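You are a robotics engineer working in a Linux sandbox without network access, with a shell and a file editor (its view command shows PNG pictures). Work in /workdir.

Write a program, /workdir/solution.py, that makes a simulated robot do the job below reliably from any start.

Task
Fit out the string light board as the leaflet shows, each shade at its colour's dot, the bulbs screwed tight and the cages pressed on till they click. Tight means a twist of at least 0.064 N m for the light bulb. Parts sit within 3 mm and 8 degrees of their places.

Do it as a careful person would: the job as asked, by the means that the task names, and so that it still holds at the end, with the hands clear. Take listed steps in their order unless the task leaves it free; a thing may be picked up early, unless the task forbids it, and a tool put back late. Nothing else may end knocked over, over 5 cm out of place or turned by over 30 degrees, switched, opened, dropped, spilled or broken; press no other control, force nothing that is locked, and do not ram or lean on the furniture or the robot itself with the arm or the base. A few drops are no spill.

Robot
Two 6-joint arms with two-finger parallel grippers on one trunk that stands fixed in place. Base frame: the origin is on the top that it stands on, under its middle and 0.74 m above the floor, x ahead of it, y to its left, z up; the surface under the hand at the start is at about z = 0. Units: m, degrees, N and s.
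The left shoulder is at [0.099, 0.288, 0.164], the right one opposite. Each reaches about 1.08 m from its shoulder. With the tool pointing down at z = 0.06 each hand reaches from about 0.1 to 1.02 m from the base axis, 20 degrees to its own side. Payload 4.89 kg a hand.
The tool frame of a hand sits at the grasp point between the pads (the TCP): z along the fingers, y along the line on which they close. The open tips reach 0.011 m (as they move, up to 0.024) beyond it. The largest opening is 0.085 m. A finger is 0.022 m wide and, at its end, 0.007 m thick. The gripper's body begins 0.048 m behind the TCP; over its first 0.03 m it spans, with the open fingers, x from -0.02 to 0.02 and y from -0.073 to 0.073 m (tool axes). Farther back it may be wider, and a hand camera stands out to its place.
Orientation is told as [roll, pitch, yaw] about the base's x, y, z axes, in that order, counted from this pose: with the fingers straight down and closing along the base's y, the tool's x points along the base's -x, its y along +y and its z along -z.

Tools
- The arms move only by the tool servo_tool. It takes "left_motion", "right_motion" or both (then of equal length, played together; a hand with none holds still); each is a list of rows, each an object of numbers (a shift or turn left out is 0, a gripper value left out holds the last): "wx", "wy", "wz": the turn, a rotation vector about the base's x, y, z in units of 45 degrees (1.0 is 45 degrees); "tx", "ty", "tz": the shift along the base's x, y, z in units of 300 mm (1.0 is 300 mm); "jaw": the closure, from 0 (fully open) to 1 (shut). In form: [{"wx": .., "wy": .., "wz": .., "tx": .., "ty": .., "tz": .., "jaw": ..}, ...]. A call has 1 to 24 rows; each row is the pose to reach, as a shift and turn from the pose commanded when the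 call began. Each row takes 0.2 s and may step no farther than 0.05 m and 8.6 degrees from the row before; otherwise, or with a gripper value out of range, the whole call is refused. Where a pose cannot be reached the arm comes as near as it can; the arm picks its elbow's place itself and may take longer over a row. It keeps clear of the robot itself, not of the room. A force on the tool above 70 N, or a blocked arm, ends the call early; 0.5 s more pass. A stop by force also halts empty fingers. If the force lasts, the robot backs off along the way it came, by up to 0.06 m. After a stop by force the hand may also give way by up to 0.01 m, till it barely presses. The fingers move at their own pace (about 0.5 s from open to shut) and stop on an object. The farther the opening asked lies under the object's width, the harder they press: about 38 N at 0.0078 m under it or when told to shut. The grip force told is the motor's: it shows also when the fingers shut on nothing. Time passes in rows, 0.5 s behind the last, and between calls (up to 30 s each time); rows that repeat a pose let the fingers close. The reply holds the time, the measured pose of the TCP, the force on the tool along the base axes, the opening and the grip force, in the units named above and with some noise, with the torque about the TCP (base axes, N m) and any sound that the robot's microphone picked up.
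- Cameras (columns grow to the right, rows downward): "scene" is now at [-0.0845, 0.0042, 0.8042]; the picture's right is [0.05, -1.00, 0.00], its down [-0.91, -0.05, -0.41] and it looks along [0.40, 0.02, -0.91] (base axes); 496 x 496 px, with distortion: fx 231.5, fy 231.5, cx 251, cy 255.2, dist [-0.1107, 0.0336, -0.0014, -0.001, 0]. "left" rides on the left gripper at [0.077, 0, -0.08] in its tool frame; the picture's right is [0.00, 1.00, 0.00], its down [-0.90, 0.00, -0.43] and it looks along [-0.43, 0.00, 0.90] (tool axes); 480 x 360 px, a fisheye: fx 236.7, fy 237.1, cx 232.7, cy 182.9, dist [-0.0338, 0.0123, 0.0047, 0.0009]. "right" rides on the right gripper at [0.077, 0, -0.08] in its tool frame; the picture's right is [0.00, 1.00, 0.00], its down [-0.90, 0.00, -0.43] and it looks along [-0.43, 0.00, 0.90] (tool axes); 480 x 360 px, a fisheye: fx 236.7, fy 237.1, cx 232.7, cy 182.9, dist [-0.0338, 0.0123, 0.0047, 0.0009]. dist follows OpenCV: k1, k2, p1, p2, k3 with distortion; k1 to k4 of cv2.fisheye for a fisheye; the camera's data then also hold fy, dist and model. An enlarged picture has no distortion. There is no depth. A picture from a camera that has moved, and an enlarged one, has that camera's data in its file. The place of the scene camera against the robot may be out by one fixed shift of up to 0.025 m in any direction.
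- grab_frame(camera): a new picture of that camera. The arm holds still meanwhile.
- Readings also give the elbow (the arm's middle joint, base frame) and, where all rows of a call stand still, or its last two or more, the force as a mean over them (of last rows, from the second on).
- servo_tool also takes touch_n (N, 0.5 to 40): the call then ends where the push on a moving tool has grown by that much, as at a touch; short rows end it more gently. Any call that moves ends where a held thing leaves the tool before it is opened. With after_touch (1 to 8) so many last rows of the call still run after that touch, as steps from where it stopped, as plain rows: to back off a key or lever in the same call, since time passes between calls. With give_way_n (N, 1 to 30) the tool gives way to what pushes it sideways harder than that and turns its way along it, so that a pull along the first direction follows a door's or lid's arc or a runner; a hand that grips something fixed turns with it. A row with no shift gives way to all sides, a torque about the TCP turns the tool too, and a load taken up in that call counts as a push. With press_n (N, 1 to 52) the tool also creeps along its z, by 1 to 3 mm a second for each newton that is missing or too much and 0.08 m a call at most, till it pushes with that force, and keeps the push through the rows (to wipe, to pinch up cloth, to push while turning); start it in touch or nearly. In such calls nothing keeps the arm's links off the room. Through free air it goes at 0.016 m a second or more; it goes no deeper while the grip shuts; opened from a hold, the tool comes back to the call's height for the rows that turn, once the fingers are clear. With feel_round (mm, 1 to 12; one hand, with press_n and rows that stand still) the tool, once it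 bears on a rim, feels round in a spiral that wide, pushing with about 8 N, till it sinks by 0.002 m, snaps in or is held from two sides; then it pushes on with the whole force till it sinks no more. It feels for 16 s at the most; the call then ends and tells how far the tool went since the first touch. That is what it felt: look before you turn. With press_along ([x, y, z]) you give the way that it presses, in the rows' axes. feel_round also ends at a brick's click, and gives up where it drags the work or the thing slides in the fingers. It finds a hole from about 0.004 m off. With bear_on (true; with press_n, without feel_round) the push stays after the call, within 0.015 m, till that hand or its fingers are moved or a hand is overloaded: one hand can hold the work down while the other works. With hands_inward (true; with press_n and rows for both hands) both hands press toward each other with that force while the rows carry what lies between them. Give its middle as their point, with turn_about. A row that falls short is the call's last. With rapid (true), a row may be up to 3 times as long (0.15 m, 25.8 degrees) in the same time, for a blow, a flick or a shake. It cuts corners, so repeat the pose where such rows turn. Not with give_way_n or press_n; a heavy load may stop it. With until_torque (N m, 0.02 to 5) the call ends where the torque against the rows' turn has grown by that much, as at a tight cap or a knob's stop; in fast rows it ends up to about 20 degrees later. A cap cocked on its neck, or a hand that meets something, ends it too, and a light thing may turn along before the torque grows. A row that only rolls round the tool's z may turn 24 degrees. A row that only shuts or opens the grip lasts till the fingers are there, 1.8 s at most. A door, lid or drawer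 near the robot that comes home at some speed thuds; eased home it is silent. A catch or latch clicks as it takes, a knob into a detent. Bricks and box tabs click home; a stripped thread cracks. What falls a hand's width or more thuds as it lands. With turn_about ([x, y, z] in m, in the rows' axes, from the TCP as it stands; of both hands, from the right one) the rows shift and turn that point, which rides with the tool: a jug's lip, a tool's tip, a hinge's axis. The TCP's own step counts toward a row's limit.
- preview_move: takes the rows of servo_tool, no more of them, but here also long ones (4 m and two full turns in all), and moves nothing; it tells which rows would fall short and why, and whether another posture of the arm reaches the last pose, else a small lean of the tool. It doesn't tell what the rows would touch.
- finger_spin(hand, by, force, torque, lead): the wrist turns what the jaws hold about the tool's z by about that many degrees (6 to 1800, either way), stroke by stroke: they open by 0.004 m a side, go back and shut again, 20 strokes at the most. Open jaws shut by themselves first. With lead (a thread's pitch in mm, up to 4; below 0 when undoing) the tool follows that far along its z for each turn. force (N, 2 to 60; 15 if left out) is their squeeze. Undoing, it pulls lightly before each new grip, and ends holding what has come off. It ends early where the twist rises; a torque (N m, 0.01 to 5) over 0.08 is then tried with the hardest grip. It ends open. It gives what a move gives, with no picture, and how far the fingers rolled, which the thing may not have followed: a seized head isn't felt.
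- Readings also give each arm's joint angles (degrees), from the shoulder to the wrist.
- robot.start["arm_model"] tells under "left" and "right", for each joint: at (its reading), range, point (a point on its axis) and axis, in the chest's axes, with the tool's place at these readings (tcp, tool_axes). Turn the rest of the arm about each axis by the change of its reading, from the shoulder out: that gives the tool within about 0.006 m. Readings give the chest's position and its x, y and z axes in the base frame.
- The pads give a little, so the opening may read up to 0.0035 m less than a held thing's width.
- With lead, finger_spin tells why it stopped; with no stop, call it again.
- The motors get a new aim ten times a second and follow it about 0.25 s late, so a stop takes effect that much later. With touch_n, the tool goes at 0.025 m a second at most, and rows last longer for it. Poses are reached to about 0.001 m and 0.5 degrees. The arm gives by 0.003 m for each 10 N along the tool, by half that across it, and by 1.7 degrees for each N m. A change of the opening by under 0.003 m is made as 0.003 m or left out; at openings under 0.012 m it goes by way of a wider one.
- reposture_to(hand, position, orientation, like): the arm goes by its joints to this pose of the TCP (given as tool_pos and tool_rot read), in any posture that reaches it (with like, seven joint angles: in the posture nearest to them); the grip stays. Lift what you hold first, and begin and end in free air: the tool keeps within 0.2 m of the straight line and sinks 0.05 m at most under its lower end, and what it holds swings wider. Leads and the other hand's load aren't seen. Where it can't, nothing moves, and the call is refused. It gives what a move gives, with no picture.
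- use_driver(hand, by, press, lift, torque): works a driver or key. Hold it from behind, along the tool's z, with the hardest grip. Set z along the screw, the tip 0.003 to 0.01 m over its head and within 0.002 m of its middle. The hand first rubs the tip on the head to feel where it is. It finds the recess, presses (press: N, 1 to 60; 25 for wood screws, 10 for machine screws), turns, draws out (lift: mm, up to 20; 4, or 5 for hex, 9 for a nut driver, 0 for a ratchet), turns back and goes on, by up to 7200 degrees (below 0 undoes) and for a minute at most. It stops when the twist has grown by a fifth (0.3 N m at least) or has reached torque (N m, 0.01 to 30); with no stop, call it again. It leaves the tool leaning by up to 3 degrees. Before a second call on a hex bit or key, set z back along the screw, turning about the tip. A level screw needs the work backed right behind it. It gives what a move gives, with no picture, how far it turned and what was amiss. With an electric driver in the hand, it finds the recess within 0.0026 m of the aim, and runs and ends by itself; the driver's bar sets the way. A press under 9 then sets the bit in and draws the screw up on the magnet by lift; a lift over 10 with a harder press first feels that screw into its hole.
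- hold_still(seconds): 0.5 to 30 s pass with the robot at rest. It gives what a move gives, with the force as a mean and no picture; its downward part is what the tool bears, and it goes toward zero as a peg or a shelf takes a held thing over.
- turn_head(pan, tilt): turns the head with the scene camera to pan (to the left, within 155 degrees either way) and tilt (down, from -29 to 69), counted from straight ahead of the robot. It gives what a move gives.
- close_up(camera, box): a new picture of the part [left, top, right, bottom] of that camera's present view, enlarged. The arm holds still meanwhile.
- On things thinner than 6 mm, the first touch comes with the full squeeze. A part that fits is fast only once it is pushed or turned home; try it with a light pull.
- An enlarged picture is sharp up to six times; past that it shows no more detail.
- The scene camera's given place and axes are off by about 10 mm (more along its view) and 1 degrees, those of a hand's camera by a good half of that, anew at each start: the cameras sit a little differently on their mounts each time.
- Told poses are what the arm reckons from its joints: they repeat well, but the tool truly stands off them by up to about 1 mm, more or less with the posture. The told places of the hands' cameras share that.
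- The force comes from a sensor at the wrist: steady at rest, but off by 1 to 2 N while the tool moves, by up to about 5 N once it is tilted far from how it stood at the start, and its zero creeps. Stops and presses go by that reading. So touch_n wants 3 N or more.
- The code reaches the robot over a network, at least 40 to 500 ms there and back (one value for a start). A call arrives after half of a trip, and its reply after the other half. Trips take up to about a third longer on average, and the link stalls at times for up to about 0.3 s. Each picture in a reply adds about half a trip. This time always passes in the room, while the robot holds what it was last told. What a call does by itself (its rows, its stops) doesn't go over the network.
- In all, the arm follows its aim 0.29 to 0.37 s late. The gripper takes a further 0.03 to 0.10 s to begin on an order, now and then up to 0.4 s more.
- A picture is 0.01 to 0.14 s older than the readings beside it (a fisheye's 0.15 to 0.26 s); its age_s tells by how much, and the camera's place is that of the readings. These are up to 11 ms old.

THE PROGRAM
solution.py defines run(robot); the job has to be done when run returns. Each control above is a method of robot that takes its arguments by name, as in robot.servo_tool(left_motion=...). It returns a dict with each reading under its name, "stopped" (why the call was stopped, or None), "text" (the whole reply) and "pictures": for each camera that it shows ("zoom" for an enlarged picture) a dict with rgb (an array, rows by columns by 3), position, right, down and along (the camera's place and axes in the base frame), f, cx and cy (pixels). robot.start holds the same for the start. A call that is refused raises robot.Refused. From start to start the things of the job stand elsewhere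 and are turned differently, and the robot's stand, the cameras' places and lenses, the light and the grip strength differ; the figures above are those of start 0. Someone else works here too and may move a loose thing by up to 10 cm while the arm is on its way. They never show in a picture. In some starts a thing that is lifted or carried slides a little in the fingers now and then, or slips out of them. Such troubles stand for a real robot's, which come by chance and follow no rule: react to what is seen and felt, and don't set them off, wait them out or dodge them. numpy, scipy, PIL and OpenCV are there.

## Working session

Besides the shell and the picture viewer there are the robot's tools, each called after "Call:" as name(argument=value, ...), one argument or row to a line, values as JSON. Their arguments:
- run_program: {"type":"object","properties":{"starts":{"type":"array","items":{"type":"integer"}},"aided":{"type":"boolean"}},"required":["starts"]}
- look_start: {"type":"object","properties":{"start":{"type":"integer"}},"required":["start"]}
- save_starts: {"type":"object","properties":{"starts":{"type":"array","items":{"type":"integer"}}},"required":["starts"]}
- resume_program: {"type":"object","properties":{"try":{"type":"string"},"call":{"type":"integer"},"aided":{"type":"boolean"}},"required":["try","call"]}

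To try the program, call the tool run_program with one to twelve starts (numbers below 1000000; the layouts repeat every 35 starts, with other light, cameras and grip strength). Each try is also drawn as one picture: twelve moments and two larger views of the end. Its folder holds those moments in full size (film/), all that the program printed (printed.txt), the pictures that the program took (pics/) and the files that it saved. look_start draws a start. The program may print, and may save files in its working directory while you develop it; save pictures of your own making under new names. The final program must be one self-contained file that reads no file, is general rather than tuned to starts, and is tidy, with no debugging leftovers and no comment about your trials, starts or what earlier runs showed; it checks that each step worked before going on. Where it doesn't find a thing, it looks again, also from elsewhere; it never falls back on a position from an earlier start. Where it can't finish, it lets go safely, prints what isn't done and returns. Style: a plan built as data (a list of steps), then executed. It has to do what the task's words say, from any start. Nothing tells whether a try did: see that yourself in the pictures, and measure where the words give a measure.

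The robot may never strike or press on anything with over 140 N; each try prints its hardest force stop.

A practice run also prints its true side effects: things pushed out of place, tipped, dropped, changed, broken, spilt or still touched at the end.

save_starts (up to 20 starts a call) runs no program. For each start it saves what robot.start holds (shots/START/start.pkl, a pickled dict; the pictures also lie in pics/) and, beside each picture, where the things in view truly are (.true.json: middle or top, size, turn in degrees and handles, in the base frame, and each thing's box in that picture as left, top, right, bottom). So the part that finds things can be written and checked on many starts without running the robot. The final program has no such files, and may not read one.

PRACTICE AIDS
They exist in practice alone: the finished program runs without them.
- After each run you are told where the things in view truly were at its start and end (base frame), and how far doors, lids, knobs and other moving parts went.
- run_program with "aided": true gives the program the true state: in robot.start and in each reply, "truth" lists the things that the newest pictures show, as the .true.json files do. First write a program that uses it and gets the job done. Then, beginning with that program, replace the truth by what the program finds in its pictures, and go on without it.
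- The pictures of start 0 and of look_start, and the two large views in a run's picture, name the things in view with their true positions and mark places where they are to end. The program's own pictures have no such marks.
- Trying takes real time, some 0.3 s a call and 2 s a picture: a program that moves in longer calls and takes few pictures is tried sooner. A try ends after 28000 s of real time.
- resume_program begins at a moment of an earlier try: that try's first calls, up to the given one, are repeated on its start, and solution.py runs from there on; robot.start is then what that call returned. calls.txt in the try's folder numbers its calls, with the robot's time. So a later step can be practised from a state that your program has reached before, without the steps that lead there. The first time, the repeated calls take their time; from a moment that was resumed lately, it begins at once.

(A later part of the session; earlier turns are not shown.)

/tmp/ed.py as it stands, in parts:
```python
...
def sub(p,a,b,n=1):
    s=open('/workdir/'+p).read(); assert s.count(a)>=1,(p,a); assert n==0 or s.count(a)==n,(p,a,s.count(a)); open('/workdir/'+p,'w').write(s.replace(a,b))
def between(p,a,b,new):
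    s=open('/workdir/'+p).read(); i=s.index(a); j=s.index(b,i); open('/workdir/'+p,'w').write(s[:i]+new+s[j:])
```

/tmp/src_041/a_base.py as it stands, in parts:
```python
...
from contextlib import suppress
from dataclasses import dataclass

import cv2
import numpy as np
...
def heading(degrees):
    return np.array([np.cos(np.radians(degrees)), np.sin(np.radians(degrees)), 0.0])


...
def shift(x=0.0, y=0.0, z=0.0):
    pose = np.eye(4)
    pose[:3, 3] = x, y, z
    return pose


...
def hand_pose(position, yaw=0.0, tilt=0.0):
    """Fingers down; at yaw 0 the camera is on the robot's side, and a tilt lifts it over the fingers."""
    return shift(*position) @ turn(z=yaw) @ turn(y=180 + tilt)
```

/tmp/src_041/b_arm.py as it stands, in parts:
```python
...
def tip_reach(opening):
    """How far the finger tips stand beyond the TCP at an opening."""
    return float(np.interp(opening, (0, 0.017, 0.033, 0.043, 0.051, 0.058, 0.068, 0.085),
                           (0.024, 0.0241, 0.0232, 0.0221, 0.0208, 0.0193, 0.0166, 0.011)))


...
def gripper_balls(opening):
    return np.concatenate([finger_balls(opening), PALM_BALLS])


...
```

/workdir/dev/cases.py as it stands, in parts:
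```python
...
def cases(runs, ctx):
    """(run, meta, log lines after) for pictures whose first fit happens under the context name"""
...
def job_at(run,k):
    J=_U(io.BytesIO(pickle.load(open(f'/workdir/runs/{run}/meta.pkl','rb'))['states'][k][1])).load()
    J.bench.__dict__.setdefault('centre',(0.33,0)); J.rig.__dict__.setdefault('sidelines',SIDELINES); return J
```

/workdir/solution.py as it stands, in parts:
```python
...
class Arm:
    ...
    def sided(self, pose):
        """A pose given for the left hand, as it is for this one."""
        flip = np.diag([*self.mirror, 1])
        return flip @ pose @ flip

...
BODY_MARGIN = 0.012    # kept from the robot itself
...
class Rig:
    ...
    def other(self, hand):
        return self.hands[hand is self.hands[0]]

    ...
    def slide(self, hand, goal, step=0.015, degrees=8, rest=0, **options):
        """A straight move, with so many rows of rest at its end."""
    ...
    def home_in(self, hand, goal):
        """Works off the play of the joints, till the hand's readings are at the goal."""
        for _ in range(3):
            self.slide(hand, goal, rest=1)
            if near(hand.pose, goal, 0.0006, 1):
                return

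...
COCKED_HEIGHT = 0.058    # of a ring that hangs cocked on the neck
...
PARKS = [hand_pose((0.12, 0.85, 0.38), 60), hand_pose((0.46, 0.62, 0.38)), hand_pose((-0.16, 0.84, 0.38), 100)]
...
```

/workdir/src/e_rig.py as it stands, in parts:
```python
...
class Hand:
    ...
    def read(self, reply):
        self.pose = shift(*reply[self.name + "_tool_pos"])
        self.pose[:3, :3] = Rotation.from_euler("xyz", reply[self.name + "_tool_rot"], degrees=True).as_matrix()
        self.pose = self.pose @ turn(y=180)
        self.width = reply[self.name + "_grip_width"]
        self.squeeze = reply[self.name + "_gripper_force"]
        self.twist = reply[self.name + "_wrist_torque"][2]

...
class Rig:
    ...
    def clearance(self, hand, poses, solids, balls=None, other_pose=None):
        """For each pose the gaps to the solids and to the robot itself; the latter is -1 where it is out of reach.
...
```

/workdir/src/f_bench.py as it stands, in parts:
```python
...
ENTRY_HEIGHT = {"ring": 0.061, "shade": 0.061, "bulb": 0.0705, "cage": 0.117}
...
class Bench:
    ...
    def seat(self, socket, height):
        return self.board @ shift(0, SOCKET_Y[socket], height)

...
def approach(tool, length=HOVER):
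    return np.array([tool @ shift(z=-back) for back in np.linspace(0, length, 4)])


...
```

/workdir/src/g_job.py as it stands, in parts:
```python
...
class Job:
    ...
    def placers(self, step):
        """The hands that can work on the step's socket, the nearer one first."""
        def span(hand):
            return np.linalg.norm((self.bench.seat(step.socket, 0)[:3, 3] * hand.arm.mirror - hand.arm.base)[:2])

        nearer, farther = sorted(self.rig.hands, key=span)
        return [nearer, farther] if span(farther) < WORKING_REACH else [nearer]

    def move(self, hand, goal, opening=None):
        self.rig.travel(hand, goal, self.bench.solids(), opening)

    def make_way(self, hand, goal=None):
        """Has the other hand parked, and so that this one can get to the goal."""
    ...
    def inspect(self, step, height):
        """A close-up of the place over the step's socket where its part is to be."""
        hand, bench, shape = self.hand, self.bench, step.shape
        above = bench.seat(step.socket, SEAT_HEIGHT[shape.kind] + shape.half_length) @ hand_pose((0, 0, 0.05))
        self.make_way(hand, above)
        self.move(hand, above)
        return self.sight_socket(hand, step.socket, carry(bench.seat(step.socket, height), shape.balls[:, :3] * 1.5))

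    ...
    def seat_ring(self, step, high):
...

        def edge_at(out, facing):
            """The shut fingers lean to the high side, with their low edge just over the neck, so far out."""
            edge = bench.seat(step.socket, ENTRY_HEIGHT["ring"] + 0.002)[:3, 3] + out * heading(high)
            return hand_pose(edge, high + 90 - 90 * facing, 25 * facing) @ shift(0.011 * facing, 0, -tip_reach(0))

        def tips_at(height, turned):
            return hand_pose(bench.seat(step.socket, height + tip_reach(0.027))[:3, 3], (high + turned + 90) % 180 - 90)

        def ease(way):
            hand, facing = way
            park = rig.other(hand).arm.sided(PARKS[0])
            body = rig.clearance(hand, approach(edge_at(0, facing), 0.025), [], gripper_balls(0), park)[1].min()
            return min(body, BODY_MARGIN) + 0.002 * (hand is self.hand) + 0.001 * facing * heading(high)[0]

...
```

Call:
run_program(
  starts=[64],
  aided=true,
)

```text
start 64: the program ran to its end; ended at 1904 s after 811 calls; force stops 0; side effects: none; picture: runs/045_start64/film.png
truly, at the start (base frame, m): light board middle [0.37, -0.47, 0.031], turned -90.0 degrees; sealing ring middle [0.179, -0.357, 0.004], turned 38.0 degrees; red shade middle [0.226, -0.78, 0.009], turned -107.0 degrees; sealing ring middle [0.229, -0.436, 0.004], turned -67.0 degrees; yellow shade middle [0.137, -0.27, 0.009], turned 17.0 degrees; sealing ring middle [0.188, -0.505, 0.004], turned 156.0 degrees; green shade middle [0.186, -0.1, 0.009], turned -176.0 degrees; sealing ring middle [0.251, -0.535, 0.004], turned -66.0 degrees; blue shade middle [0.114, -0.69, 0.009], turned 77.0 degrees; sealing ring middle [0.157, -0.575, 0.004], turned 23.0 degrees; pink shade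 middle [0.143, -0.002, 0.009], turned 171.0 degrees; light bulb middle [0.463, -0.258, 0.019], turned 3.0 degrees; bulb cage middle [0.286, -0.162, 0.038], turned -68.0 degrees; light bulb middle [0.48, -0.412, 0.044], turned -90.0 degrees; bulb cage middle [0.387, -0.045, 0.025], turned 126.0 degrees; light bulb middle [0.48, -0.47, 0.044], turned -90.0 degrees
truly, at the end (base frame, m): light board middle [0.366, -0.47, 0.031], turned -90.0 degrees; sealing ring middle [0.365, -0.612, 0.049], turned -28.0 degrees; red shade middle [0.367, -0.3, 0.062], turned -106.0 degrees; sealing ring middle [0.366, -0.378, 0.049], turned -53.0 degrees; yellow shade middle [0.366, -0.378, 0.062], turned -34.0 degrees; sealing ring middle [0.366, -0.533, 0.049], turned -178.0 degrees; green shade middle [0.367, -0.456, 0.062], turned -176.0 degrees; sealing ring middle [0.366, -0.455, 0.049], turned -43.0 degrees; blue shade middle [0.366, -0.534, 0.062], turned 107.0 degrees; sealing ring middle [0.368, -0.3, 0.049], turned 80.0 degrees; pink shade middle [0.365, -0.612, 0.062], turned 31.0 degrees; light bulb middle [0.365, -0.612, 0.08], turned 19.0 degrees; bulb cage middle [0.367, -0.3, 0.095], turned -69.0 degrees; light bulb middle [0.367, -0.378, 0.08], turned -18.0 degrees; bulb cage middle [0.367, -0.456, 0.095], turned 150.0 degrees; light bulb middle [0.366, -0.456, 0.08], turned -86.0 degrees
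put_on: the right arm fell short
put_on: the right arm fell short
put_on: the right arm fell short
put_on: the right arm fell short
put_on: the right arm fell short
put_on: the ring had to be moved to where it can be taken well
put_on: the bulb had to be moved to where it can be taken well
put_on: the cage had to be moved to where it can be taken well
put_on: the cage had to be moved to where it can be taken well
The board is fitted out.
calls 811 t 1904 pics 118 cpu 95
```

```bash
cd /workdir && grep -n -B7 -A3 "fell short" runs/045_start64/log.txt | cut -c1-170 | head -90; grep "cal n\|missing" runs/045_start64/log.txt; grep " pick " runs/045_start64/log.txt | cut -c1-110 | head -24
```

```text
154- 103  244.4    seat_ring high -180
155- 104  247.7      . R 6r (363.7,-377.5,110.1) (-0,-22,0) w1.1 g0.0 F(0.0,-0.2,-0.9) Tz-0.010   
156- 104  247.7      home_in (367.3,-377.6,102.1)
157- 105  248.9        . R 2r (363.7,-377.5,110.1) (-0,-22,0) w1.1 g0.0 F(0.3,-0.3,-0.8) Tz0.000   
158- 106  250.2        . R 2r (363.7,-377.5,110.1) (-0,-22,0) w1.1 g0.1 F(0.3,-0.3,-0.8) Tz0.000   
159- 107  251.5        . R 2r (363.7,-377.5,110.1) (-0,-22,0) w1.1 g0.1 F(0.5,-0.1,-1.1) Tz-0.010   
160- 108  253.3      . R 12r (363.7,-377.5,110.1) (-0,-22,0) w1.1 g0.1 F(-0.1,-0.1,-1.2) Tz-0.010 {'touch_n': 4}  
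161: 108  253.3      SETBACK the right arm fell short
162- 108  253.3  recover 
163- 109  255.5    . R 6r (345.0,-377.3,156.3) (-0,-22,0) w1.1 g0.0 F(0.3,-0.3,-1.8) Tz-0.010   
164- 109  255.5  put_on ring 1
--
174- 111  257.6    seat_ring high 180
175- 112  260.9      . R 6r (363.2,-377.6,111.6) (-0,-23,0) w1.1 g0.1 F(0.3,-0.2,-1.5) Tz0.000   
176- 112  260.9      home_in (367.3,-377.7,102.1)
177- 113  262.2        . R 2r (363.2,-377.6,111.5) (-0,-23,0) w1.1 g0.1 F(0.2,0.4,-1.6) Tz-0.040   
178- 114  263.4        . R 2r (363.2,-377.6,111.6) (-0,-23,0) w1.1 g0.0 F(0.1,-0.1,-1.3) Tz-0.020   
179- 115  264.8        . R 2r (363.2,-377.6,111.5) (-0,-23,0) w1.1 g0.0 F(0.4,0.1,-1.6) Tz-0.020   
180- 116  266.3      . R 13r (363.2,-377.6,111.6) (-0,-23,0) w1.1 g0.1 F(0.4,0.2,-1.6) Tz-0.030 {'touch_n': 4}  
181: 116  266.3      SETBACK the right arm fell short
182- 116  266.3  recover 
183- 117  268.6    . R 6r (344.0,-377.0,157.1) (-0,-23,0) w1.1 g0.1 F(0.2,0.3,-1.3) Tz-0.050   
184- 117  268.6    stand_clear 
--
196- 120  278.9    seat_ring high 180
197- 121  282.1      . R 6r (364.2,-377.6,111.4) (-1,-22,1) w1.1 g0.1 F(-0.5,-0.6,-1.5) Tz0.020   
198- 121  282.1      home_in (367.3,-377.7,102.1)
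199- 122  283.4        . R 2r (364.2,-377.6,111.4) (-1,-22,1) w1.1 g0.0 F(-0.5,-0.5,-1.2) Tz0.020   
200- 123  284.7        . R 2r (364.2,-377.6,111.4) (-1,-22,1) w1.1 g0.0 F(-0.5,-0.2,-1.3) Tz0.000   
201- 124  285.9        . R 2r (364.2,-377.6,111.4) (-1,-22,1) w1.1 g0.0 F(-0.5,0.0,-1.6) Tz0.000   
202- 125  287.4      . R 12r (364.1,-377.7,111.4) (-0,-23,0) w1.1 g0.2 F(-0.2,-0.2,-1.7) Tz-0.010 {'touch_n': 4}  
203: 125  287.4      SETBACK the right arm fell short
204- 125  287.4  recover 
205- 126  289.7    . R 6r (345.0,-377.1,157.4) (-0,-23,0) w1.1 g0.1 F(-0.2,0.0,-1.7) Tz-0.020   
206- 126  289.7  put_on ring 1
--
216- 128  291.8    seat_ring high 180
217- 129  295.0      . R 6r (363.4,-378.2,111.2) (-0,-23,-0) w1.1 g0.1 F(-0.5,-0.4,-1.6) Tz0.010   
218- 129  295.0      home_in (367.4,-377.9,102.1)
219- 130  296.4        . R 2r (363.4,-378.2,111.1) (-0,-23,-0) w1.1 g0.2 F(-0.3,-0.5,-1.5) Tz0.020   
220- 131  297.6        . R 2r (363.4,-378.2,111.1) (-0,-23,-0) w1.1 g0.1 F(-0.3,-0.3,-1.7) Tz0.010   
221- 132  299.0        . R 2r (363.4,-378.2,111.1) (-0,-23,-0) w1.1 g0.2 F(-0.7,-0.3,-1.5) Tz0.000   
222- 133  300.5      . R 12r (363.4,-378.2,111.1) (-0,-23,-0) w1.1 g0.0 F(-0.6,-0.3,-1.7) Tz0.010 {'touch_n': 4}  
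223: 133  300.5      SETBACK the right arm fell short
224- 133  300.5  recover 
225- 134  302.7    . R 6r (344.1,-377.6,157.2) (-0,-23,-0) w1.1 g0.1 F(-0.2,-0.5,-1.2) Tz0.010   
226- 134  302.7    stand_clear 
--
238- 137  313.0    seat_ring high 180
239- 138  315.8      . R 6r (363.6,-378.2,111.4) (-0,-22,-0) w1.1 g0.0 F(0.5,-0.3,-2.1) Tz0.000   
240- 138  315.8      home_in (367.2,-377.8,102.1)
241- 139  317.1        . R 2r (363.6,-378.2,111.3) (-0,-22,-0) w1.1 g0.0 F(0.1,-0.2,-1.7) Tz-0.010   
242- 140  318.3        . R 2r (363.6,-378.2,111.3) (-0,-22,-0) w1.1 g0.0 F(0.0,-0.4,-1.6) Tz0.010   
243- 141  319.6        . R 2r (363.6,-378.2,111.3) (-0,-22,-0) w1.1 g0.0 F(0.1,-0.2,-1.8) Tz0.000   
244- 142  321.2      . R 12r (363.4,-378.2,110.3) (-0,-22,-0) w1.1 g0.2 F(0.3,-0.1,-1.4) Tz0.000 {'touch_n': 4}  
245: 142  321.2      SETBACK the right arm fell short
246- 142  321.2  recover 
247- 143  323.5    . R 6r (345.1,-378.4,156.6) (-0,-22,-0) w1.1 g0.1 F(0.1,-0.2,-1.1) Tz0.000   
248- 143  323.5  put_on ring 1
  42   82.2      cal n6 agreed0.73 board(369.3,-457.0) corr(1.9,5.3,6.8)(-0.01,0.21,0.65)
  42   82.2      cal n6 agreed0.79 board(369.1,-456.8) corr(1.7,5.7,7.3)(0.16,0.32,0.52)
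  60  125.2      cal n8 agreed0.65 board(371.8,-455.0) corr(-0.7,-0.5,5.9)(-0.47,0.42,-0.88)
  60  125.2      cal n8 agreed0.71 board(371.4,-455.1) corr(-0.7,-0.3,5.9)(-0.43,0.41,-0.86)
  60  125.2  missing [0, 0, 0, 0, 0, 0, 0, 0] clutter 17
  60  125.2      pick right part(155,-576,4) tilt30 gap27.3 open54 cost0.3 cpu1.7
  65  163.5      pick right part(155,-575,4) tilt30 gap26.6 open54 cost0.3 cpu0.2
  89  217.7      pick right part(228,-436,4) tilt30 gap29.2 open54 cost0.3 cpu1.3
  91  222.2      pick right part(228,-435,4) tilt30 gap30.0 open54 cost0.3 cpu0.1
 156  352.8      pick right part(249,-536,4) tilt30 gap24.1 open54 cost0.3 cpu1.1
 158  357.0      pick right part(250,-535,4) tilt30 gap23.0 open54 cost0.3 cpu0.5
 171  380.7      pick right part(186,-506,4) tilt30 gap26.6 open54 cost0.3 cpu0.5
 173  385.0      pick right part(187,-505,4) tilt30 gap26.8 open54 cost0.3 cpu0.2
 200  447.8      pick right part(177,-358,4) tilt40 gap30.8 open54 cost0.9 cpu0.4
 202  451.6      pick right part(177,-358,4) tilt40 gap31.1 open54 cost0.9 cpu0.2
 212  475.4      pick right part(210,-210,7) tilt19 gap18.2 open54 cost0.3 cpu0.3
 214  479.1      pick right part(210,-210,4) tilt15 gap17.7 open54 cost0.3 cpu0.3
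 226  502.9      pick right part(225,-780,8) tilt0 gap79.9 open76 cost0.0 cpu0.1
 228  506.2      pick right part(226,-779,9) tilt0 gap80.1 open76 cost0.0 cpu0.1
 242  536.8      pick right part(138,-270,8) tilt30 gap41.4 open76 cost0.2 cpu0.2
 244  540.9      pick right part(136,-270,9) tilt30 gap40.5 open76 cost0.2 cpu0.1
 257  565.8      pick right part(186,-99,8) tilt0 gap32.6 open76 cost0.0 cpu0.1
 259  570.0      pick right part(185,-99,9) tilt0 gap32.6 open76 cost0.0 cpu0.1
 272  595.5      pick right part(113,-690,8) tilt15 gap132.1 open76 cost0.2 cpu0.4
 274  599.6      pick right part(113,-690,8) tilt15 gap132.1 open76 cost0.2 cpu0.2
 288  626.0      pick right part(143,-2,8) tilt0 gap17.6 open76 cost0.0 cpu0.2
 290  632.6      pick right part(141,-2,9) tilt0 gap15.5 open76 cost0.0 cpu0.1
 306  664.1      pick right part(479,-530,44) tilt0 gap22.1 open55 cost0.0 cpu1.2
 308  669.6      pick right part(479,-529,44) tilt0 gap22.1 open55 cost0.0 cpu0.1
```

View /workdir/runs/045_start64/film.png

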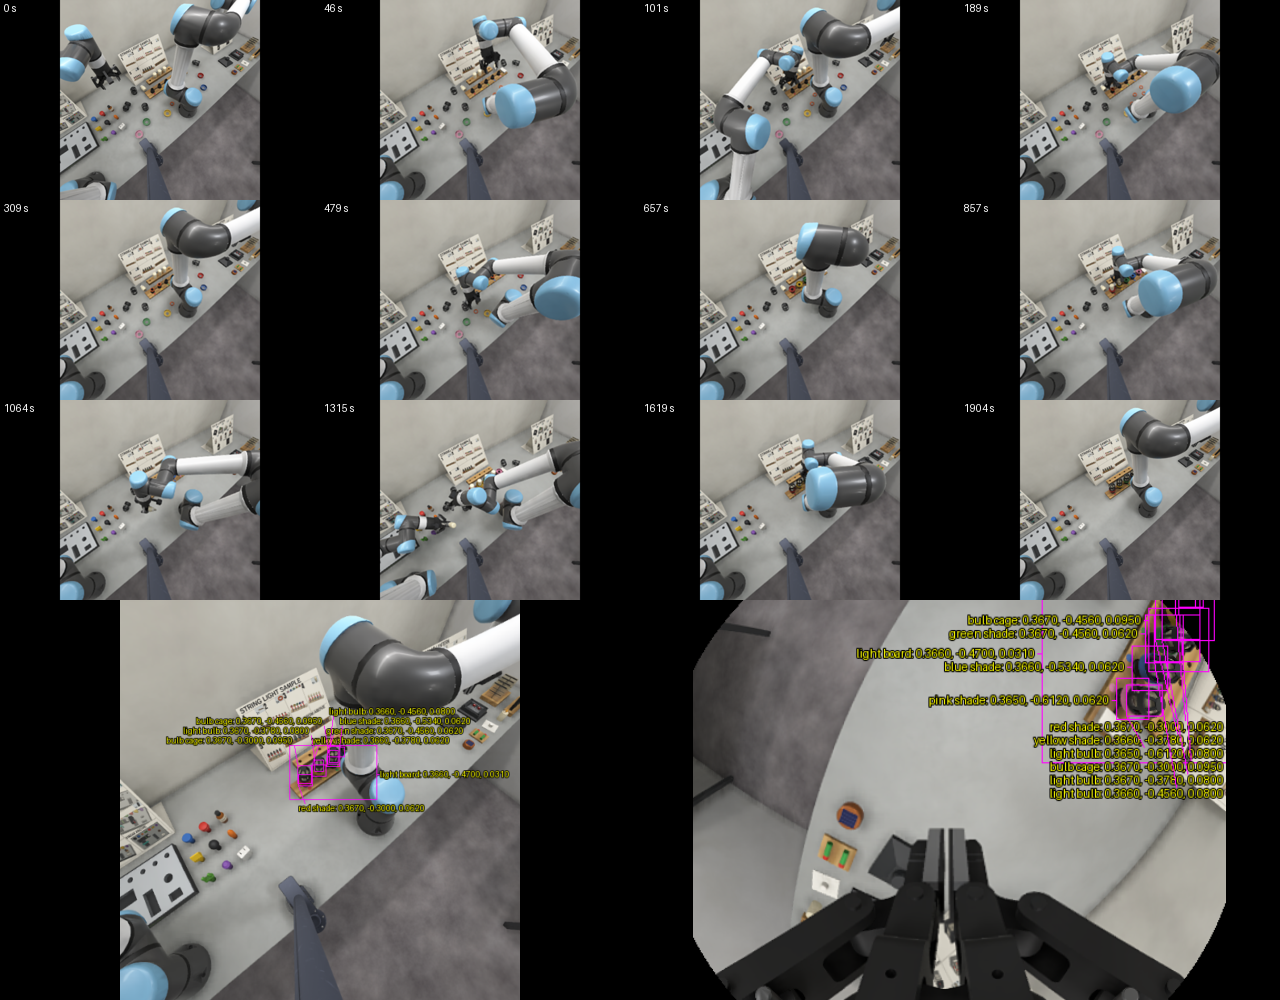

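```bash
cd /workdir && sed -n 248,285p runs/045_start64/log.txt | cut -c1-150; cat > /tmp/g4.py <<'E'
exec(open('/workdir/dev/lib.py').read()); exec(open('/workdir/dev/cases.py').read())
J=job_at('045_start64',2); rig,bench=J.rig,J.bench; hand=rig.hands[1]
def edge_at(socket,high,tilt,out,facing):
    edge = bench.seat(socket, ENTRY_HEIGHT["ring"] + 0.002)[:3, 3] + out * heading(high)
    return hand_pose(edge, high + 90 - 90 * facing, tilt * facing) @ shift(0.011 * facing, 0, -tip_reach(0))
for s in (1,2,4):
  for tilt in (25,15,8):
    print(s,tilt,[ (h,[int(1e3*rig.clearance(hand,approach(edge_at(s,h,tilt,0.009,f),0.025),[],gripper_balls(0))[1].min()) for f in (1,-1)]) for h in (90,120,150,180,210,240,270)])
E
python3 /tmp/g4.py; grep -h "seat_ring" runs/03[47]*/log.txt runs/041*/log.txt | wc -l;  grep -h "=== step [0-4]$" runs/03[47]*/log.txt runs/041*/log.txt | wc -l
```

```text
 143  323.5  put_on ring 1
 143  323.5    inspect 
 144  325.6      . R 5r (368.8,-377.3,102.8) (0,-0,-0) w1.1 g0.0 F(0.5,-0.4,-0.4) Tz0.000   
 145  325.6      fit board sup1.00 moved(0.1,0.1) -0.00deg
 145  325.6    sits ring 1
 145  325.6      fit ring sup0.44 at(369.7,-377.7,51.4) tilt0.0 moved(0.3,0.0,2.3) err(-1.3,0.3,-5.6) tilt18 yaw-58.0
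 145  325.6    -> False
 145  325.6    perched ring 1
 145  325.6      fit ring sup0.88 at(369.3,-377.5,56.1) tilt23.4 moved(-0.1,0.2,7.0) err(-1.7,0.5,-0.9) tilt18 yaw-58.0
 145  325.6    -> True
 145  325.6    seat_ring high -120
 146  330.0      . R 12r (366.5,-383.6,112.5) (0,-25,60) w1.1 g0.1 F(-0.1,-0.3,-1.5) Tz0.000   
 146  330.0      home_in (368.4,-379.5,102.1)
 147  331.5        . R 2r (367.6,-379.2,102.0) (0,-25,60) w1.1 g0.1 F(-0.1,-0.5,-1.0) Tz0.020   
 148  332.9        . R 2r (368.9,-379.5,102.1) (0,-25,60) w1.1 g0.1 F(-0.4,-0.6,-1.3) Tz0.000   
 149  335.4      . R 7r (370.9,-374.6,89.3) (-0,-25,60) w1.1 g0.1 F(0.4,-0.5,-1.1) Tz0.030 {'touch_n': 4}  
 150  339.1      . R 13r (364.7,-385.6,88.9) (-0,-25,60) w1.1 g0.0 F(0.8,0.1,-1.2) Tz0.030 {'touch_n': 8}  
 151  340.5      . R 2r (360.2,-393.9,109.4) (-0,-25,60) w1.1 g0.1 F(0.5,0.1,-1.1) Tz0.010   
 152  344.8      . R 16r (369.4,-378.1,103.8) (-0,-0,-30) w27.4 g0.0 F(0.3,-0.5,-0.2) Tz0.010   
 153  348.9      . R 14r (369.8,-378.1,77.3) (-0,0,-30) w27.4 g0.0 F(0.4,0.2,0.2) Tz0.010 {'touch_n': 10}  
 154  350.3      . R 2r (369.2,-378.0,102.6) (0,0,-30) w50.3 g0.1 F(-0.1,0.0,-1.1) Tz-0.020   
 154  350.3    inspect 
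 155  352.8      . R 7r (369.3,-377.9,102.6) (0,0,0) w50.3 g0.1 F(-0.1,0.0,-0.3) Tz0.000   
 156  352.8      fit board sup1.00 moved(-0.1,-0.0) 0.01deg
 156  352.8    sits ring 1
 156  352.8      fit ring sup0.79 at(368.2,-377.8,49.0) tilt0.1 moved(-1.0,-0.1,-0.0) err(-0.8,0.2,0.0) tilt0 yaw-52.0
 156  352.8    -> True
 156  352.8  === step 2
 156  352.8  put_on ring 2
 156  352.8    fetch 
 156  352.8      pick right part(249,-536,4) tilt30 gap24.1 open54 cost0.3 cpu1.1
 157  357.0      . R 7r (284.9,-549.1,83.8) (-0,30,-20) w54.4 g0.1 F(1.6,0.3,1.1) Tz0.070   
 157  357.0      sight_part 
 158  357.0        fit ring sup1.00 at(250.2,-535.0,4.4) tilt0.7 moved(1.2,1.0,0.4) err(-0.8,0.0,0.4) tilt0 yaw-66.0
 158  357.0      pick right part(250,-535,4) tilt30 gap23.0 open54 cost0.3 cpu0.5
 159  359.5      . R 1r (284.9,-549.0,83.8) (-0,30,-20) w54.4 g0.0 F(1.6,0.0,1.0) Tz0.040   
 159  359.5      close_on 
 160  360.8        . R 1r (286.0,-547.6,83.8) (-0,30,-20) w54.4 g0.0 F(1.4,-0.2,1.1) Tz0.020   
1 25 [(90, [26, 26]), (120, [8, 8]), (150, [-8, -8]), (180, [-1000, -1000]), (210, [-7, -7]), (240, [7, 7]), (270, [24, 24])]
1 15 [(90, [23, 23]), (120, [12, 12]), (150, [3, 3]), (180, [0, 0]), (210, [3, 3]), (240, [11, 11]), (270, [22, 22])]
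1 8 [(90, [22, 22]), (120, [16, 16]), (150, [12, 12]), (180, [10, 10]), (210, [11, 11]), (240, [16, 16]), (270, [21, 21])]
2 25 [(90, [17, 17]), (120, [0, 0]), (150, [-1000, -13]), (180, [-12, -12]), (210, [-1, -1]), (240, [15, 15]), (270, [32, 32])]
2 15 [(90, [18, 18]), (120, [7, 7]), (150, [-1000, 0]), (180, [0, 0]), (210, [6, 6]), (240, [16, 16]), (270, [27, 27])]
2 8 [(90, [19, 19]), (120, [13, 13]), (150, [-1000, 10]), (180, [10, 10]), (210, [13, 13]), (240, [18, 18]), (270, [24, 24])]
4 25 [(90, [15, 15]), (120, [-1000, 1]), (150, [-3, -3]), (180, [5, 5]), (210, [23, 23]), (240, [42, 42]), (270, [58, 58])]
4 15 [(90, [22, 22]), (120, [-1000, 14]), (150, [12, 12]), (180, [17, 17]), (210, [26, 26]), (240, [38, 38]), (270, [48, 48])]
4 8 [(90, [28, 28]), (120, [-1000, 24]), (150, [23, 23]), (180, [25, 25]), (210, [30, 30]), (240, [36, 36]), (270, [41, 41])]
91
170
```

```bash
cd /workdir && cat > /tmp/e2.py <<'E'
exec(open('/tmp/ed.py').read())
G='src/g_job.py'
between(G,"        def edge_at(out, facing):","        def tips_at(",'''        def edge_at(out, facing, lean):
            """The shut fingers lean to the high side, with their low edge just over the neck, so far out."""
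            edge = bench.seat(step.socket, ENTRY_HEIGHT["ring"] + 0.002)[:3, 3] + out * heading(high)
            return hand_pose(edge, high + 90 - 90 * facing, lean * facing) @ shift(0.011 * facing, 0, -tip_reach(0))

''')
E
python3 /tmp/e2.py; cat /tmp/ed.py; sed -n '/def seat_ring/,/def start_thread/p' src/g_job.py
```

```text
import re
def sub(p,a,b,n=1):
    s=open('/workdir/'+p).read(); assert s.count(a)>=1,(p,a); assert n==0 or s.count(a)==n,(p,a,s.count(a)); open('/workdir/'+p,'w').write(s.replace(a,b))
def between(p,a,b,new):
    s=open('/workdir/'+p).read(); i=s.index(a); j=s.index(b,i); open('/workdir/'+p,'w').write(s[:i]+new+s[j:])
    def seat_ring(self, step, high):
        """Levels a ring that hangs on the neck with its high side at this heading, then presses it down."""
        rig, bench = self.rig, self.bench

        def edge_at(out, facing, lean):
            """The shut fingers lean to the high side, with their low edge just over the neck, so far out."""
            edge = bench.seat(step.socket, ENTRY_HEIGHT["ring"] + 0.002)[:3, 3] + out * heading(high)
            return hand_pose(edge, high + 90 - 90 * facing, lean * facing) @ shift(0.011 * facing, 0, -tip_reach(0))

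        def tips_at(height, turned):
            return hand_pose(bench.seat(step.socket, height + tip_reach(0.027))[:3, 3], (high + turned + 90) % 180 - 90)

        def ease(way):
            hand, facing = way
            park = rig.other(hand).arm.sided(PARKS[0])
            body = rig.clearance(hand, approach(edge_at(0, facing), 0.025), [], gripper_balls(0), park)[1].min()
            return min(body, BODY_MARGIN) + 0.002 * (hand is self.hand) + 0.001 * facing * heading(high)[0]

        hand, facing = max(((hand, facing) for hand in self.placers(step) for facing in (1, -1)), key=ease)
        if hand is not self.hand:
            self.hand = hand
            self.inspect(step, COCKED_HEIGHT)
        self.make_way(hand, edge_at(-0.004, facing) @ shift(z=-0.025))
        self.move(hand, edge_at(-0.004, facing) @ shift(z=-0.025), 0.002)
        rig.home_in(hand, edge_at(-0.004, facing) @ shift(z=-0.014))
        if not rig.slide(hand, edge_at(-0.004, facing), 0.002, touch_n=4):
            rig.slide(hand, edge_at(0.009, facing), 0.001, touch_n=8)
        rig.slide(hand, hand.aim @ shift(z=-0.022))
        for turned in (90, 0, 45, -45):
            self.move(hand, tips_at(0.08, turned), 0.027)
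            rig.slide(hand, tips_at(0.054, turned), 0.002, touch_n=10)
            stuck = hand.pose[2, 3] > tips_at(0.0555, turned)[2, 3]
            rig.slide(hand, tips_at(0.08, turned), opening=0.05)
            if not stuck:
                return

    def start_thread(self, hand, step):
```

```bash
cd /workdir && cat > /tmp/e3.py <<'E'
exec(open('/tmp/ed.py').read())
G='src/g_job.py'
between(G,"        def ease(way):","        rig.slide(hand, hand.aim @ shift(z=-0.022))",'''        def ease(way):
            hand, facing, lean = way
            park = rig.other(hand).arm.sided(PARKS[0])
            body = rig.clearance(hand, approach(edge_at(0, facing, lean), 0.025), [], gripper_balls(0), park)[1].min()
            return min(body, BODY_MARGIN) + 0.001 * (2 * (hand is self.hand) + facing * heading(high)[0] + lean)

        hand, facing, lean = max(product(self.placers(step), (1, -1), (25, 17, 10)), key=ease)
        inner, outer = edge_at(-0.004, facing, lean), edge_at(0.009, facing, lean)
        if hand is not self.hand:
            self.hand = hand
            return    # this hand has yet to see the socket for itself
        self.make_way(hand, inner @ shift(z=-0.025))
        self.move(hand, inner @ shift(z=-0.025), 0.002)
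        rig.home_in(hand, inner @ shift(z=-0.014))
        if not rig.slide(hand, inner, 0.002, touch_n=4):
            rig.slide(hand, outer, 0.001, touch_n=8)
''')
# keep the earlier behaviour: look first, then go on
sub(G,'''        inner, outer = edge_at(-0.004, facing, lean), edge_at(0.009, facing, lean)
        if hand is not self.hand:
            self.hand = hand
            return    # this hand has yet to see the socket for itself
''','''        if hand is not self.hand:
            self.hand = hand
            self.inspect(step, COCKED_HEIGHT)
        inner, outer = edge_at(-0.004, facing, lean), edge_at(0.009, facing, lean)
''')
sub('src/a_base.py',"from dataclasses import dataclass\n","from dataclasses import dataclass\nfrom itertools import product\n")
E
python3 /tmp/e3.py; ./build.sh stop 5; sed -i 's/(1, -1), (25, 17, 10))/(1, -1), (12,))/' solution.py; grep -c "(12,))" solution.py
```

```text
1
```

Call:
run_program(
  starts=[29,64],
  aided=true,
)

```text
start 29: the program ran to its end; ended at 476 s after 228 calls; force stops 0; side effects: none; picture: runs/046_start29/film.png
truly, at the start (base frame, m): light board middle [0.37, -0.47, 0.031], turned -90.0 degrees; sealing ring middle [0.179, -0.357, 0.004], turned 38.0 degrees; red shade middle [0.226, -0.78, 0.009], turned -107.0 degrees; sealing ring middle [0.229, -0.436, 0.004], turned -67.0 degrees; yellow shade middle [0.137, -0.27, 0.009], turned 17.0 degrees; sealing ring middle [0.188, -0.505, 0.004], turned 156.0 degrees; green shade middle [0.186, -0.1, 0.009], turned -176.0 degrees; sealing ring middle [0.251, -0.535, 0.004], turned -66.0 degrees; blue shade middle [0.114, -0.69, 0.009], turned 77.0 degrees; sealing ring middle [0.157, -0.575, 0.004], turned 23.0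 degrees; pink shade middle [0.143, -0.002, 0.009], turned 171.0 degrees; light bulb middle [0.463, -0.258, 0.019], turned 3.0 degrees; bulb cage middle [0.286, -0.162, 0.038], turned -68.0 degrees; light bulb middle [0.48, -0.412, 0.044], turned -90.0 degrees; bulb cage middle [0.387, -0.045, 0.025], turned 126.0 degrees; light bulb middle [0.48, -0.47, 0.044], turned -90.0 degrees
truly, at the end (base frame, m): light board middle [0.37, -0.47, 0.031], turned -90.0 degrees; sealing ring middle [0.37, -0.611, 0.049], turned -41.0 degrees; red shade middle [0.226, -0.78, 0.009], turned -107.0 degrees; sealing ring middle [0.371, -0.379, 0.049], turned -46.0 degrees; yellow shade middle [0.137, -0.27, 0.009], turned 17.0 degrees; sealing ring middle [0.37, -0.533, 0.049], turned -177.0 degrees; green shade middle [0.186, -0.1, 0.009], turned -176.0 degrees; sealing ring middle [0.37, -0.299, 0.049], turned 0.0 degrees; blue shade middle [0.114, -0.69, 0.009], turned 77.0 degrees; sealing ring middle [0.37, -0.455, 0.049], turned 100.0 degrees; pink shade middle [0.143, -0.002, 0.009], turned 171.0 degrees; light bulb middle [0.463, -0.258, 0.019], turned 3.0 degrees; bulb cage middle [0.286, -0.162, 0.038], turned -68.0 degrees; light bulb middle [0.48, -0.412, 0.044], turned -90.0 degrees; bulb cage middle [0.387, -0.045, 0.025], turned 126.0 degrees; light bulb middle [0.48, -0.47, 0.044], turned -90.0 degrees
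put_on: the fingers didn't find the ring
put_on: the ring is not where it was seen
put_on: the ring had to be moved to where it can be taken well
The board is fitted out.
calls 228 t 476 pics 59 cpu 55

start 64: the program ran to its end; ended at 548 s after 233 calls; force stops 0; side effects: none; picture: runs/046_start64/film.png
truly, at the start (base frame, m): light board middle [0.37, -0.47, 0.031], turned -90.0 degrees; sealing ring middle [0.179, -0.357, 0.004], turned 38.0 degrees; red shade middle [0.226, -0.78, 0.009], turned -107.0 degrees; sealing ring middle [0.229, -0.436, 0.004], turned -67.0 degrees; yellow shade middle [0.137, -0.27, 0.009], turned 17.0 degrees; sealing ring middle [0.188, -0.505, 0.004], turned 156.0 degrees; green shade middle [0.186, -0.1, 0.009], turned -176.0 degrees; sealing ring middle [0.251, -0.535, 0.004], turned -66.0 degrees; blue shade middle [0.114, -0.69, 0.009], turned 77.0 degrees; sealing ring middle [0.157, -0.575, 0.004], turned 23.0 degrees; pink shade middle [0.143, -0.002, 0.009], turned 171.0 degrees; light bulb middle [0.463, -0.258, 0.019], turned 3.0 degrees; bulb cage middle [0.286, -0.162, 0.038], turned -68.0 degrees; light bulb middle [0.48, -0.412, 0.044], turned -90.0 degrees; bulb cage middle [0.387, -0.045, 0.025], turned 126.0 degrees; light bulb middle [0.48, -0.47, 0.044], turned -90.0 degrees
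truly, at the end (base frame, m): light board middle [0.37, -0.47, 0.031], turned -90.0 degrees; sealing ring middle [0.37, -0.611, 0.049], turned -44.0 degrees; red shade middle [0.226, -0.78, 0.009], turned -107.0 degrees; sealing ring middle [0.37, -0.377, 0.049], turned -48.0 degrees; yellow shade middle [0.137, -0.27, 0.009], turned 17.0 degrees; sealing ring middle [0.37, -0.533, 0.049], turned -168.0 degrees; green shade middle [0.186, -0.1, 0.009], turned -176.0 degrees; sealing ring middle [0.369, -0.299, 0.049], turned -2.0 degrees; blue shade middle [0.114, -0.69, 0.009], turned 77.0 degrees; sealing ring middle [0.371, -0.455, 0.049], turned 88.0 degrees; pink shade middle [0.143, -0.002, 0.009], turned 171.0 degrees; light bulb middle [0.463, -0.258, 0.019], turned 3.0 degrees; bulb cage middle [0.286, -0.162, 0.038], turned -68.0 degrees; light bulb middle [0.48, -0.412, 0.044], turned -90.0 degrees; bulb cage middle [0.387, -0.045, 0.025], turned 126.0 degrees; light bulb middle [0.48, -0.47, 0.044], turned -90.0 degrees
put_on: the fingers didn't find the ring
put_on: the ring is not where it was seen
put_on: the ring had to be moved to where it can be taken well
The board is fitted out.
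calls 233 t 548 pics 60 cpu 55
```

```bash
cd /workdir && for r in 046_start29 046_start64; do grep -E "=== step|seat_ring|SETBACK|touch_n': 8| pick " runs/$r/log.txt | cut -c1-130; done; grep -B14 -A16 "didn't find the ring" runs/046_start29/log.txt | cut -c1-170
```

```text
  60  111.0  === step 0
  60  111.0      pick right part(155,-575,4) tilt30 gap27.2 open54 cost0.3 cpu1.7
  65  148.1      pick right part(156,-574,4) tilt30 gap26.5 open54 cost0.3 cpu0.1
  70  157.4        SETBACK the fingers didn't find the ring
  71  159.4      pick right part(249,-534,4) tilt30 gap28.3 open54 cost0.3 cpu1.4
  73  162.7      pick right part(251,-534,4) tilt30 gap27.7 open54 cost0.3 cpu0.6
  86  184.6  === step 1
  86  184.6      pick right part(227,-435,4) tilt30 gap28.7 open54 cost0.3 cpu0.9
  88  188.1      pick right part(228,-435,4) tilt30 gap29.1 open54 cost0.3 cpu0.2
 101  208.5    seat_ring high -92
 107  223.2      . R 13r (369.1,-379.6,89.0) (-0,-12,88) w2.0 g0.2 F(0.2,0.2,1.0) Tz0.030 {'touch_n': 8}  
 113  235.5  === step 2
 113  235.5      pick right part(156,-574,4) tilt30 gap23.3 open54 cost0.3 cpu0.7
 115  239.2        SETBACK the ring is not where it was seen
 142  283.0      pick right part(104,-630,4) tilt30 gap22.6 open54 cost0.3 cpu0.9
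 147  318.0      pick right part(105,-630,4) tilt30 gap24.0 open54 cost0.3 cpu0.1
 161  341.4  === step 3
 161  341.4      pick right part(186,-505,4) tilt30 gap26.0 open54 cost0.3 cpu0.5
 163  344.9      pick right part(187,-505,4) tilt30 gap26.7 open54 cost0.3 cpu0.2
 177  367.2    seat_ring high 126
 183  381.1      . R 14r (366.6,-531.3,88.6) (0,-12,-54) w2.4 g0.1 F(-0.5,-0.1,-0.2) Tz0.020 {'touch_n': 8}  
 189  394.0  === step 4
 189  394.0      pick right part(177,-358,4) tilt40 gap30.8 open54 cost0.9 cpu0.4
 191  397.4      pick right part(177,-357,4) tilt40 gap31.3 open54 cost0.9 cpu0.3
 200  416.5      SETBACK the ring had to be moved to where it can be taken well
 201  418.6      pick right part(210,-210,7) tilt19 gap18.7 open54 cost0.3 cpu0.3
 203  421.8      pick right part(209,-210,4) tilt15 gap18.1 open54 cost0.3 cpu0.3
 215  442.7    seat_ring high 93
 220  456.2      . R 13r (369.7,-609.1,88.4) (0,-12,-87) w2.4 g0.0 F(0.0,0.3,-0.4) Tz0.020 {'touch_n': 8}  
  60  124.6  === step 0
  60  124.6      pick right part(155,-576,4) tilt30 gap27.4 open54 cost0.3 cpu1.7
  65  163.2      pick right part(156,-575,4) tilt30 gap26.3 open54 cost0.3 cpu0.1
  70  174.0        SETBACK the fingers didn't find the ring
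  71  176.3      pick right part(250,-537,4) tilt30 gap28.4 open54 cost0.3 cpu1.6
  73  180.0      pick right part(250,-535,4) tilt30 gap28.4 open54 cost0.3 cpu0.6
  86  205.6    seat_ring high 89
  92  221.8      . R 13r (369.7,-297.1,88.1) (-0,12,89) w2.2 g0.1 F(0.3,-1.0,-0.1) Tz-0.010 {'touch_n': 8}  
  97  232.7  === step 1
  97  232.7      pick right part(228,-437,4) tilt30 gap28.4 open54 cost0.3 cpu0.9
  99  236.9      pick right part(228,-436,4) tilt30 gap29.3 open54 cost0.3 cpu0.2
 111  259.2    seat_ring high -93
 116  273.9      . R 13r (369.1,-381.4,88.7) (0,-12,87) w1.1 g0.1 F(0.0,0.4,-0.4) Tz-0.010 {'touch_n': 8}  
 122  287.4  === step 2
 122  287.4      pick right part(156,-575,4) tilt30 gap23.3 open54 cost0.3 cpu0.8
 124  291.7        SETBACK the ring is not where it was seen
 151  342.6      pick right part(220,-590,4) tilt15 gap57.4 open54 cost0.3 cpu1.0
 156  377.6      pick right part(221,-589,4) tilt15 gap57.3 open54 cost0.3 cpu0.4
 169  402.4  === step 3
 169  402.4      pick right part(186,-506,4) tilt30 gap26.6 open54 cost0.3 cpu0.5
 171  406.5      pick right part(186,-506,4) tilt30 gap26.7 open54 cost0.3 cpu0.2
 183  429.2    seat_ring high 87
 187  442.4      . R 14r (369.5,-531.4,88.3) (0,12,88) w1.9 g0.0 F(0.4,0.3,-0.2) Tz-0.020 {'touch_n': 8}  
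 193  455.1  === step 4
 193  455.1      pick right part(178,-358,4) tilt40 gap31.7 open54 cost0.9 cpu0.4
 195  459.1      pick right part(178,-358,4) tilt40 gap31.1 open54 cost0.9 cpu0.2
 204  480.1      SETBACK the ring had to be moved to where it can be taken well
 205  482.3      pick right part(210,-210,7) tilt19 gap18.3 open54 cost0.3 cpu0.3
 207  485.9      pick right part(209,-211,4) tilt15 gap17.9 open54 cost0.3 cpu0.3
 219  509.6    seat_ring high 89
 225  526.0      . R 13r (369.5,-609.1,88.9) (-0,12,88) w1.5 g0.0 F(0.4,0.1,-0.4) Tz-0.010 {'touch_n': 8}  
  60  111.0      pick right part(155,-575,4) tilt30 gap27.2 open54 cost0.3 cpu1.7
  61  135.4      . L 24r (601.5,516.4,328.1) (0,-0,-50) w85.2 g0.1 F(0.3,-0.2,0.0) Tz0.000   
  62  139.6      . L 17r (120.0,849.6,380.3) (0,-0,60) w85.2 g0.0 F(0.2,0.3,-0.1) Tz0.010   
  63  145.4      . R 24r (344.8,-532.3,168.2) (6,14,-38) w54.0 g0.2 F(0.3,0.6,0.4) Tz0.060   
  64  148.1      . R 9r (174.7,-607.9,84.0) (-0,30,-60) w54.0 g0.0 F(0.3,-0.1,0.9) Tz0.070   
  64  148.1      sight_part 
  65  148.1        fit ring sup1.00 at(156.5,-574.4,4.3) tilt0.7 moved(1.5,0.6,0.3) err(-0.5,0.6,0.3) tilt0 yaw23.0
  65  148.1      pick right part(156,-574,4) tilt30 gap26.5 open54 cost0.3 cpu0.1
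  66  149.6      . R 1r (174.7,-607.9,84.1) (-0,30,-60) w54.0 g0.0 F(0.5,-0.3,0.9) Tz0.070   
  66  149.6      close_on 
  67  150.6        . R 1r (175.7,-608.6,84.1) (-0,30,-60) w54.0 g0.1 F(0.3,-0.2,1.0) Tz0.060   
  68  154.1        . R 2r (159.6,-579.4,27.2) (-0,30,-60) w54.0 g0.2 F(0.3,0.3,1.2) Tz0.070 {'touch_n': 6}  
  69  155.7        . R 3r (159.6,-579.5,27.2) (0,30,-60) w22.0 g0.1 F(0.1,0.3,1.1) Tz0.060   
  70  157.4        . R 3r (159.6,-579.5,27.2) (0,30,-60) w54.0 g0.0 F(0.3,0.3,1.0) Tz0.070   
  70  157.4        SETBACK the fingers didn't find the ring
  70  157.4  recover 
  71  159.4    . R 6r (171.8,-601.4,70.5) (0,30,-60) w54.0 g0.1 F(-0.2,0.3,0.6) Tz0.050   
  71  159.4  put_on ring 0
  71  159.4    fetch 
  71  159.4      pick right part(249,-534,4) tilt30 gap28.3 open54 cost0.3 cpu1.4
  72  162.7      . R 5r (268.2,-566.8,83.5) (-0,30,-60) w54.0 g0.0 F(0.6,0.1,1.3) Tz0.090   
  72  162.7      sight_part 
  73  162.7        fit ring sup1.00 at(250.8,-534.2,4.3) tilt0.4 moved(1.8,-0.2,0.3) err(-0.2,0.8,0.3) tilt0 yaw-66.0
  73  162.7      pick right part(251,-534,4) tilt30 gap27.7 open54 cost0.3 cpu0.6
  74  164.7      . R 1r (268.1,-566.8,83.6) (-0,30,-60) w54.0 g0.1 F(0.9,0.2,1.3) Tz0.090   
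  74  164.7      close_on 
  75  165.7        . R 1r (270.1,-567.2,83.4) (0,30,-60) w54.0 g0.0 F(0.1,0.3,1.2) Tz0.060   
  76  169.1        . R 2r (254.0,-539.3,27.8) (0,30,-60) w54.0 g0.1 F(0.9,0.0,1.3) Tz0.100 {'touch_n': 6}  
  77  170.8        . R 3r (254.1,-539.8,29.3) (0,30,-60) w23.6 g3.8 F(1.4,0.2,4.1) Tz0.090   
  78  172.2      . R 3r (265.6,-558.7,67.0) (0,30,-60) w24.0 g3.7 F(0.0,-0.3,0.5) Tz0.020   
  78  172.2    line_up 
```

```bash
cd /workdir && (timeout 570 python3 /tmp/t2.py 0 'runs/04[1]_*' > /tmp/t2a.txt 2>&1 & timeout 570 python3 /tmp/t2.py 1 'runs/0[34][71]_start[13]*' > /tmp/t2b.txt 2>&1; wait); cat /tmp/t2a.txt /tmp/t2b.txt | cut -c1-220
```

```text
041_start192 2.4 ['16:bulb c0.9 g7 ']
041_start26 3.0 []
041_start28 7.2 []
041_start31 3.1 []
041_start33 2.0 []
041_start57 2.9 ['10:bulb c1.1 g8 ', '18:bulb c1.1 g8 ']
037_start142 3.5 []
037_start148 2.1 []
037_start156 2.4 []
037_start158 3.6 []
041_start31 3.2 []
041_start33 2.0 []
```

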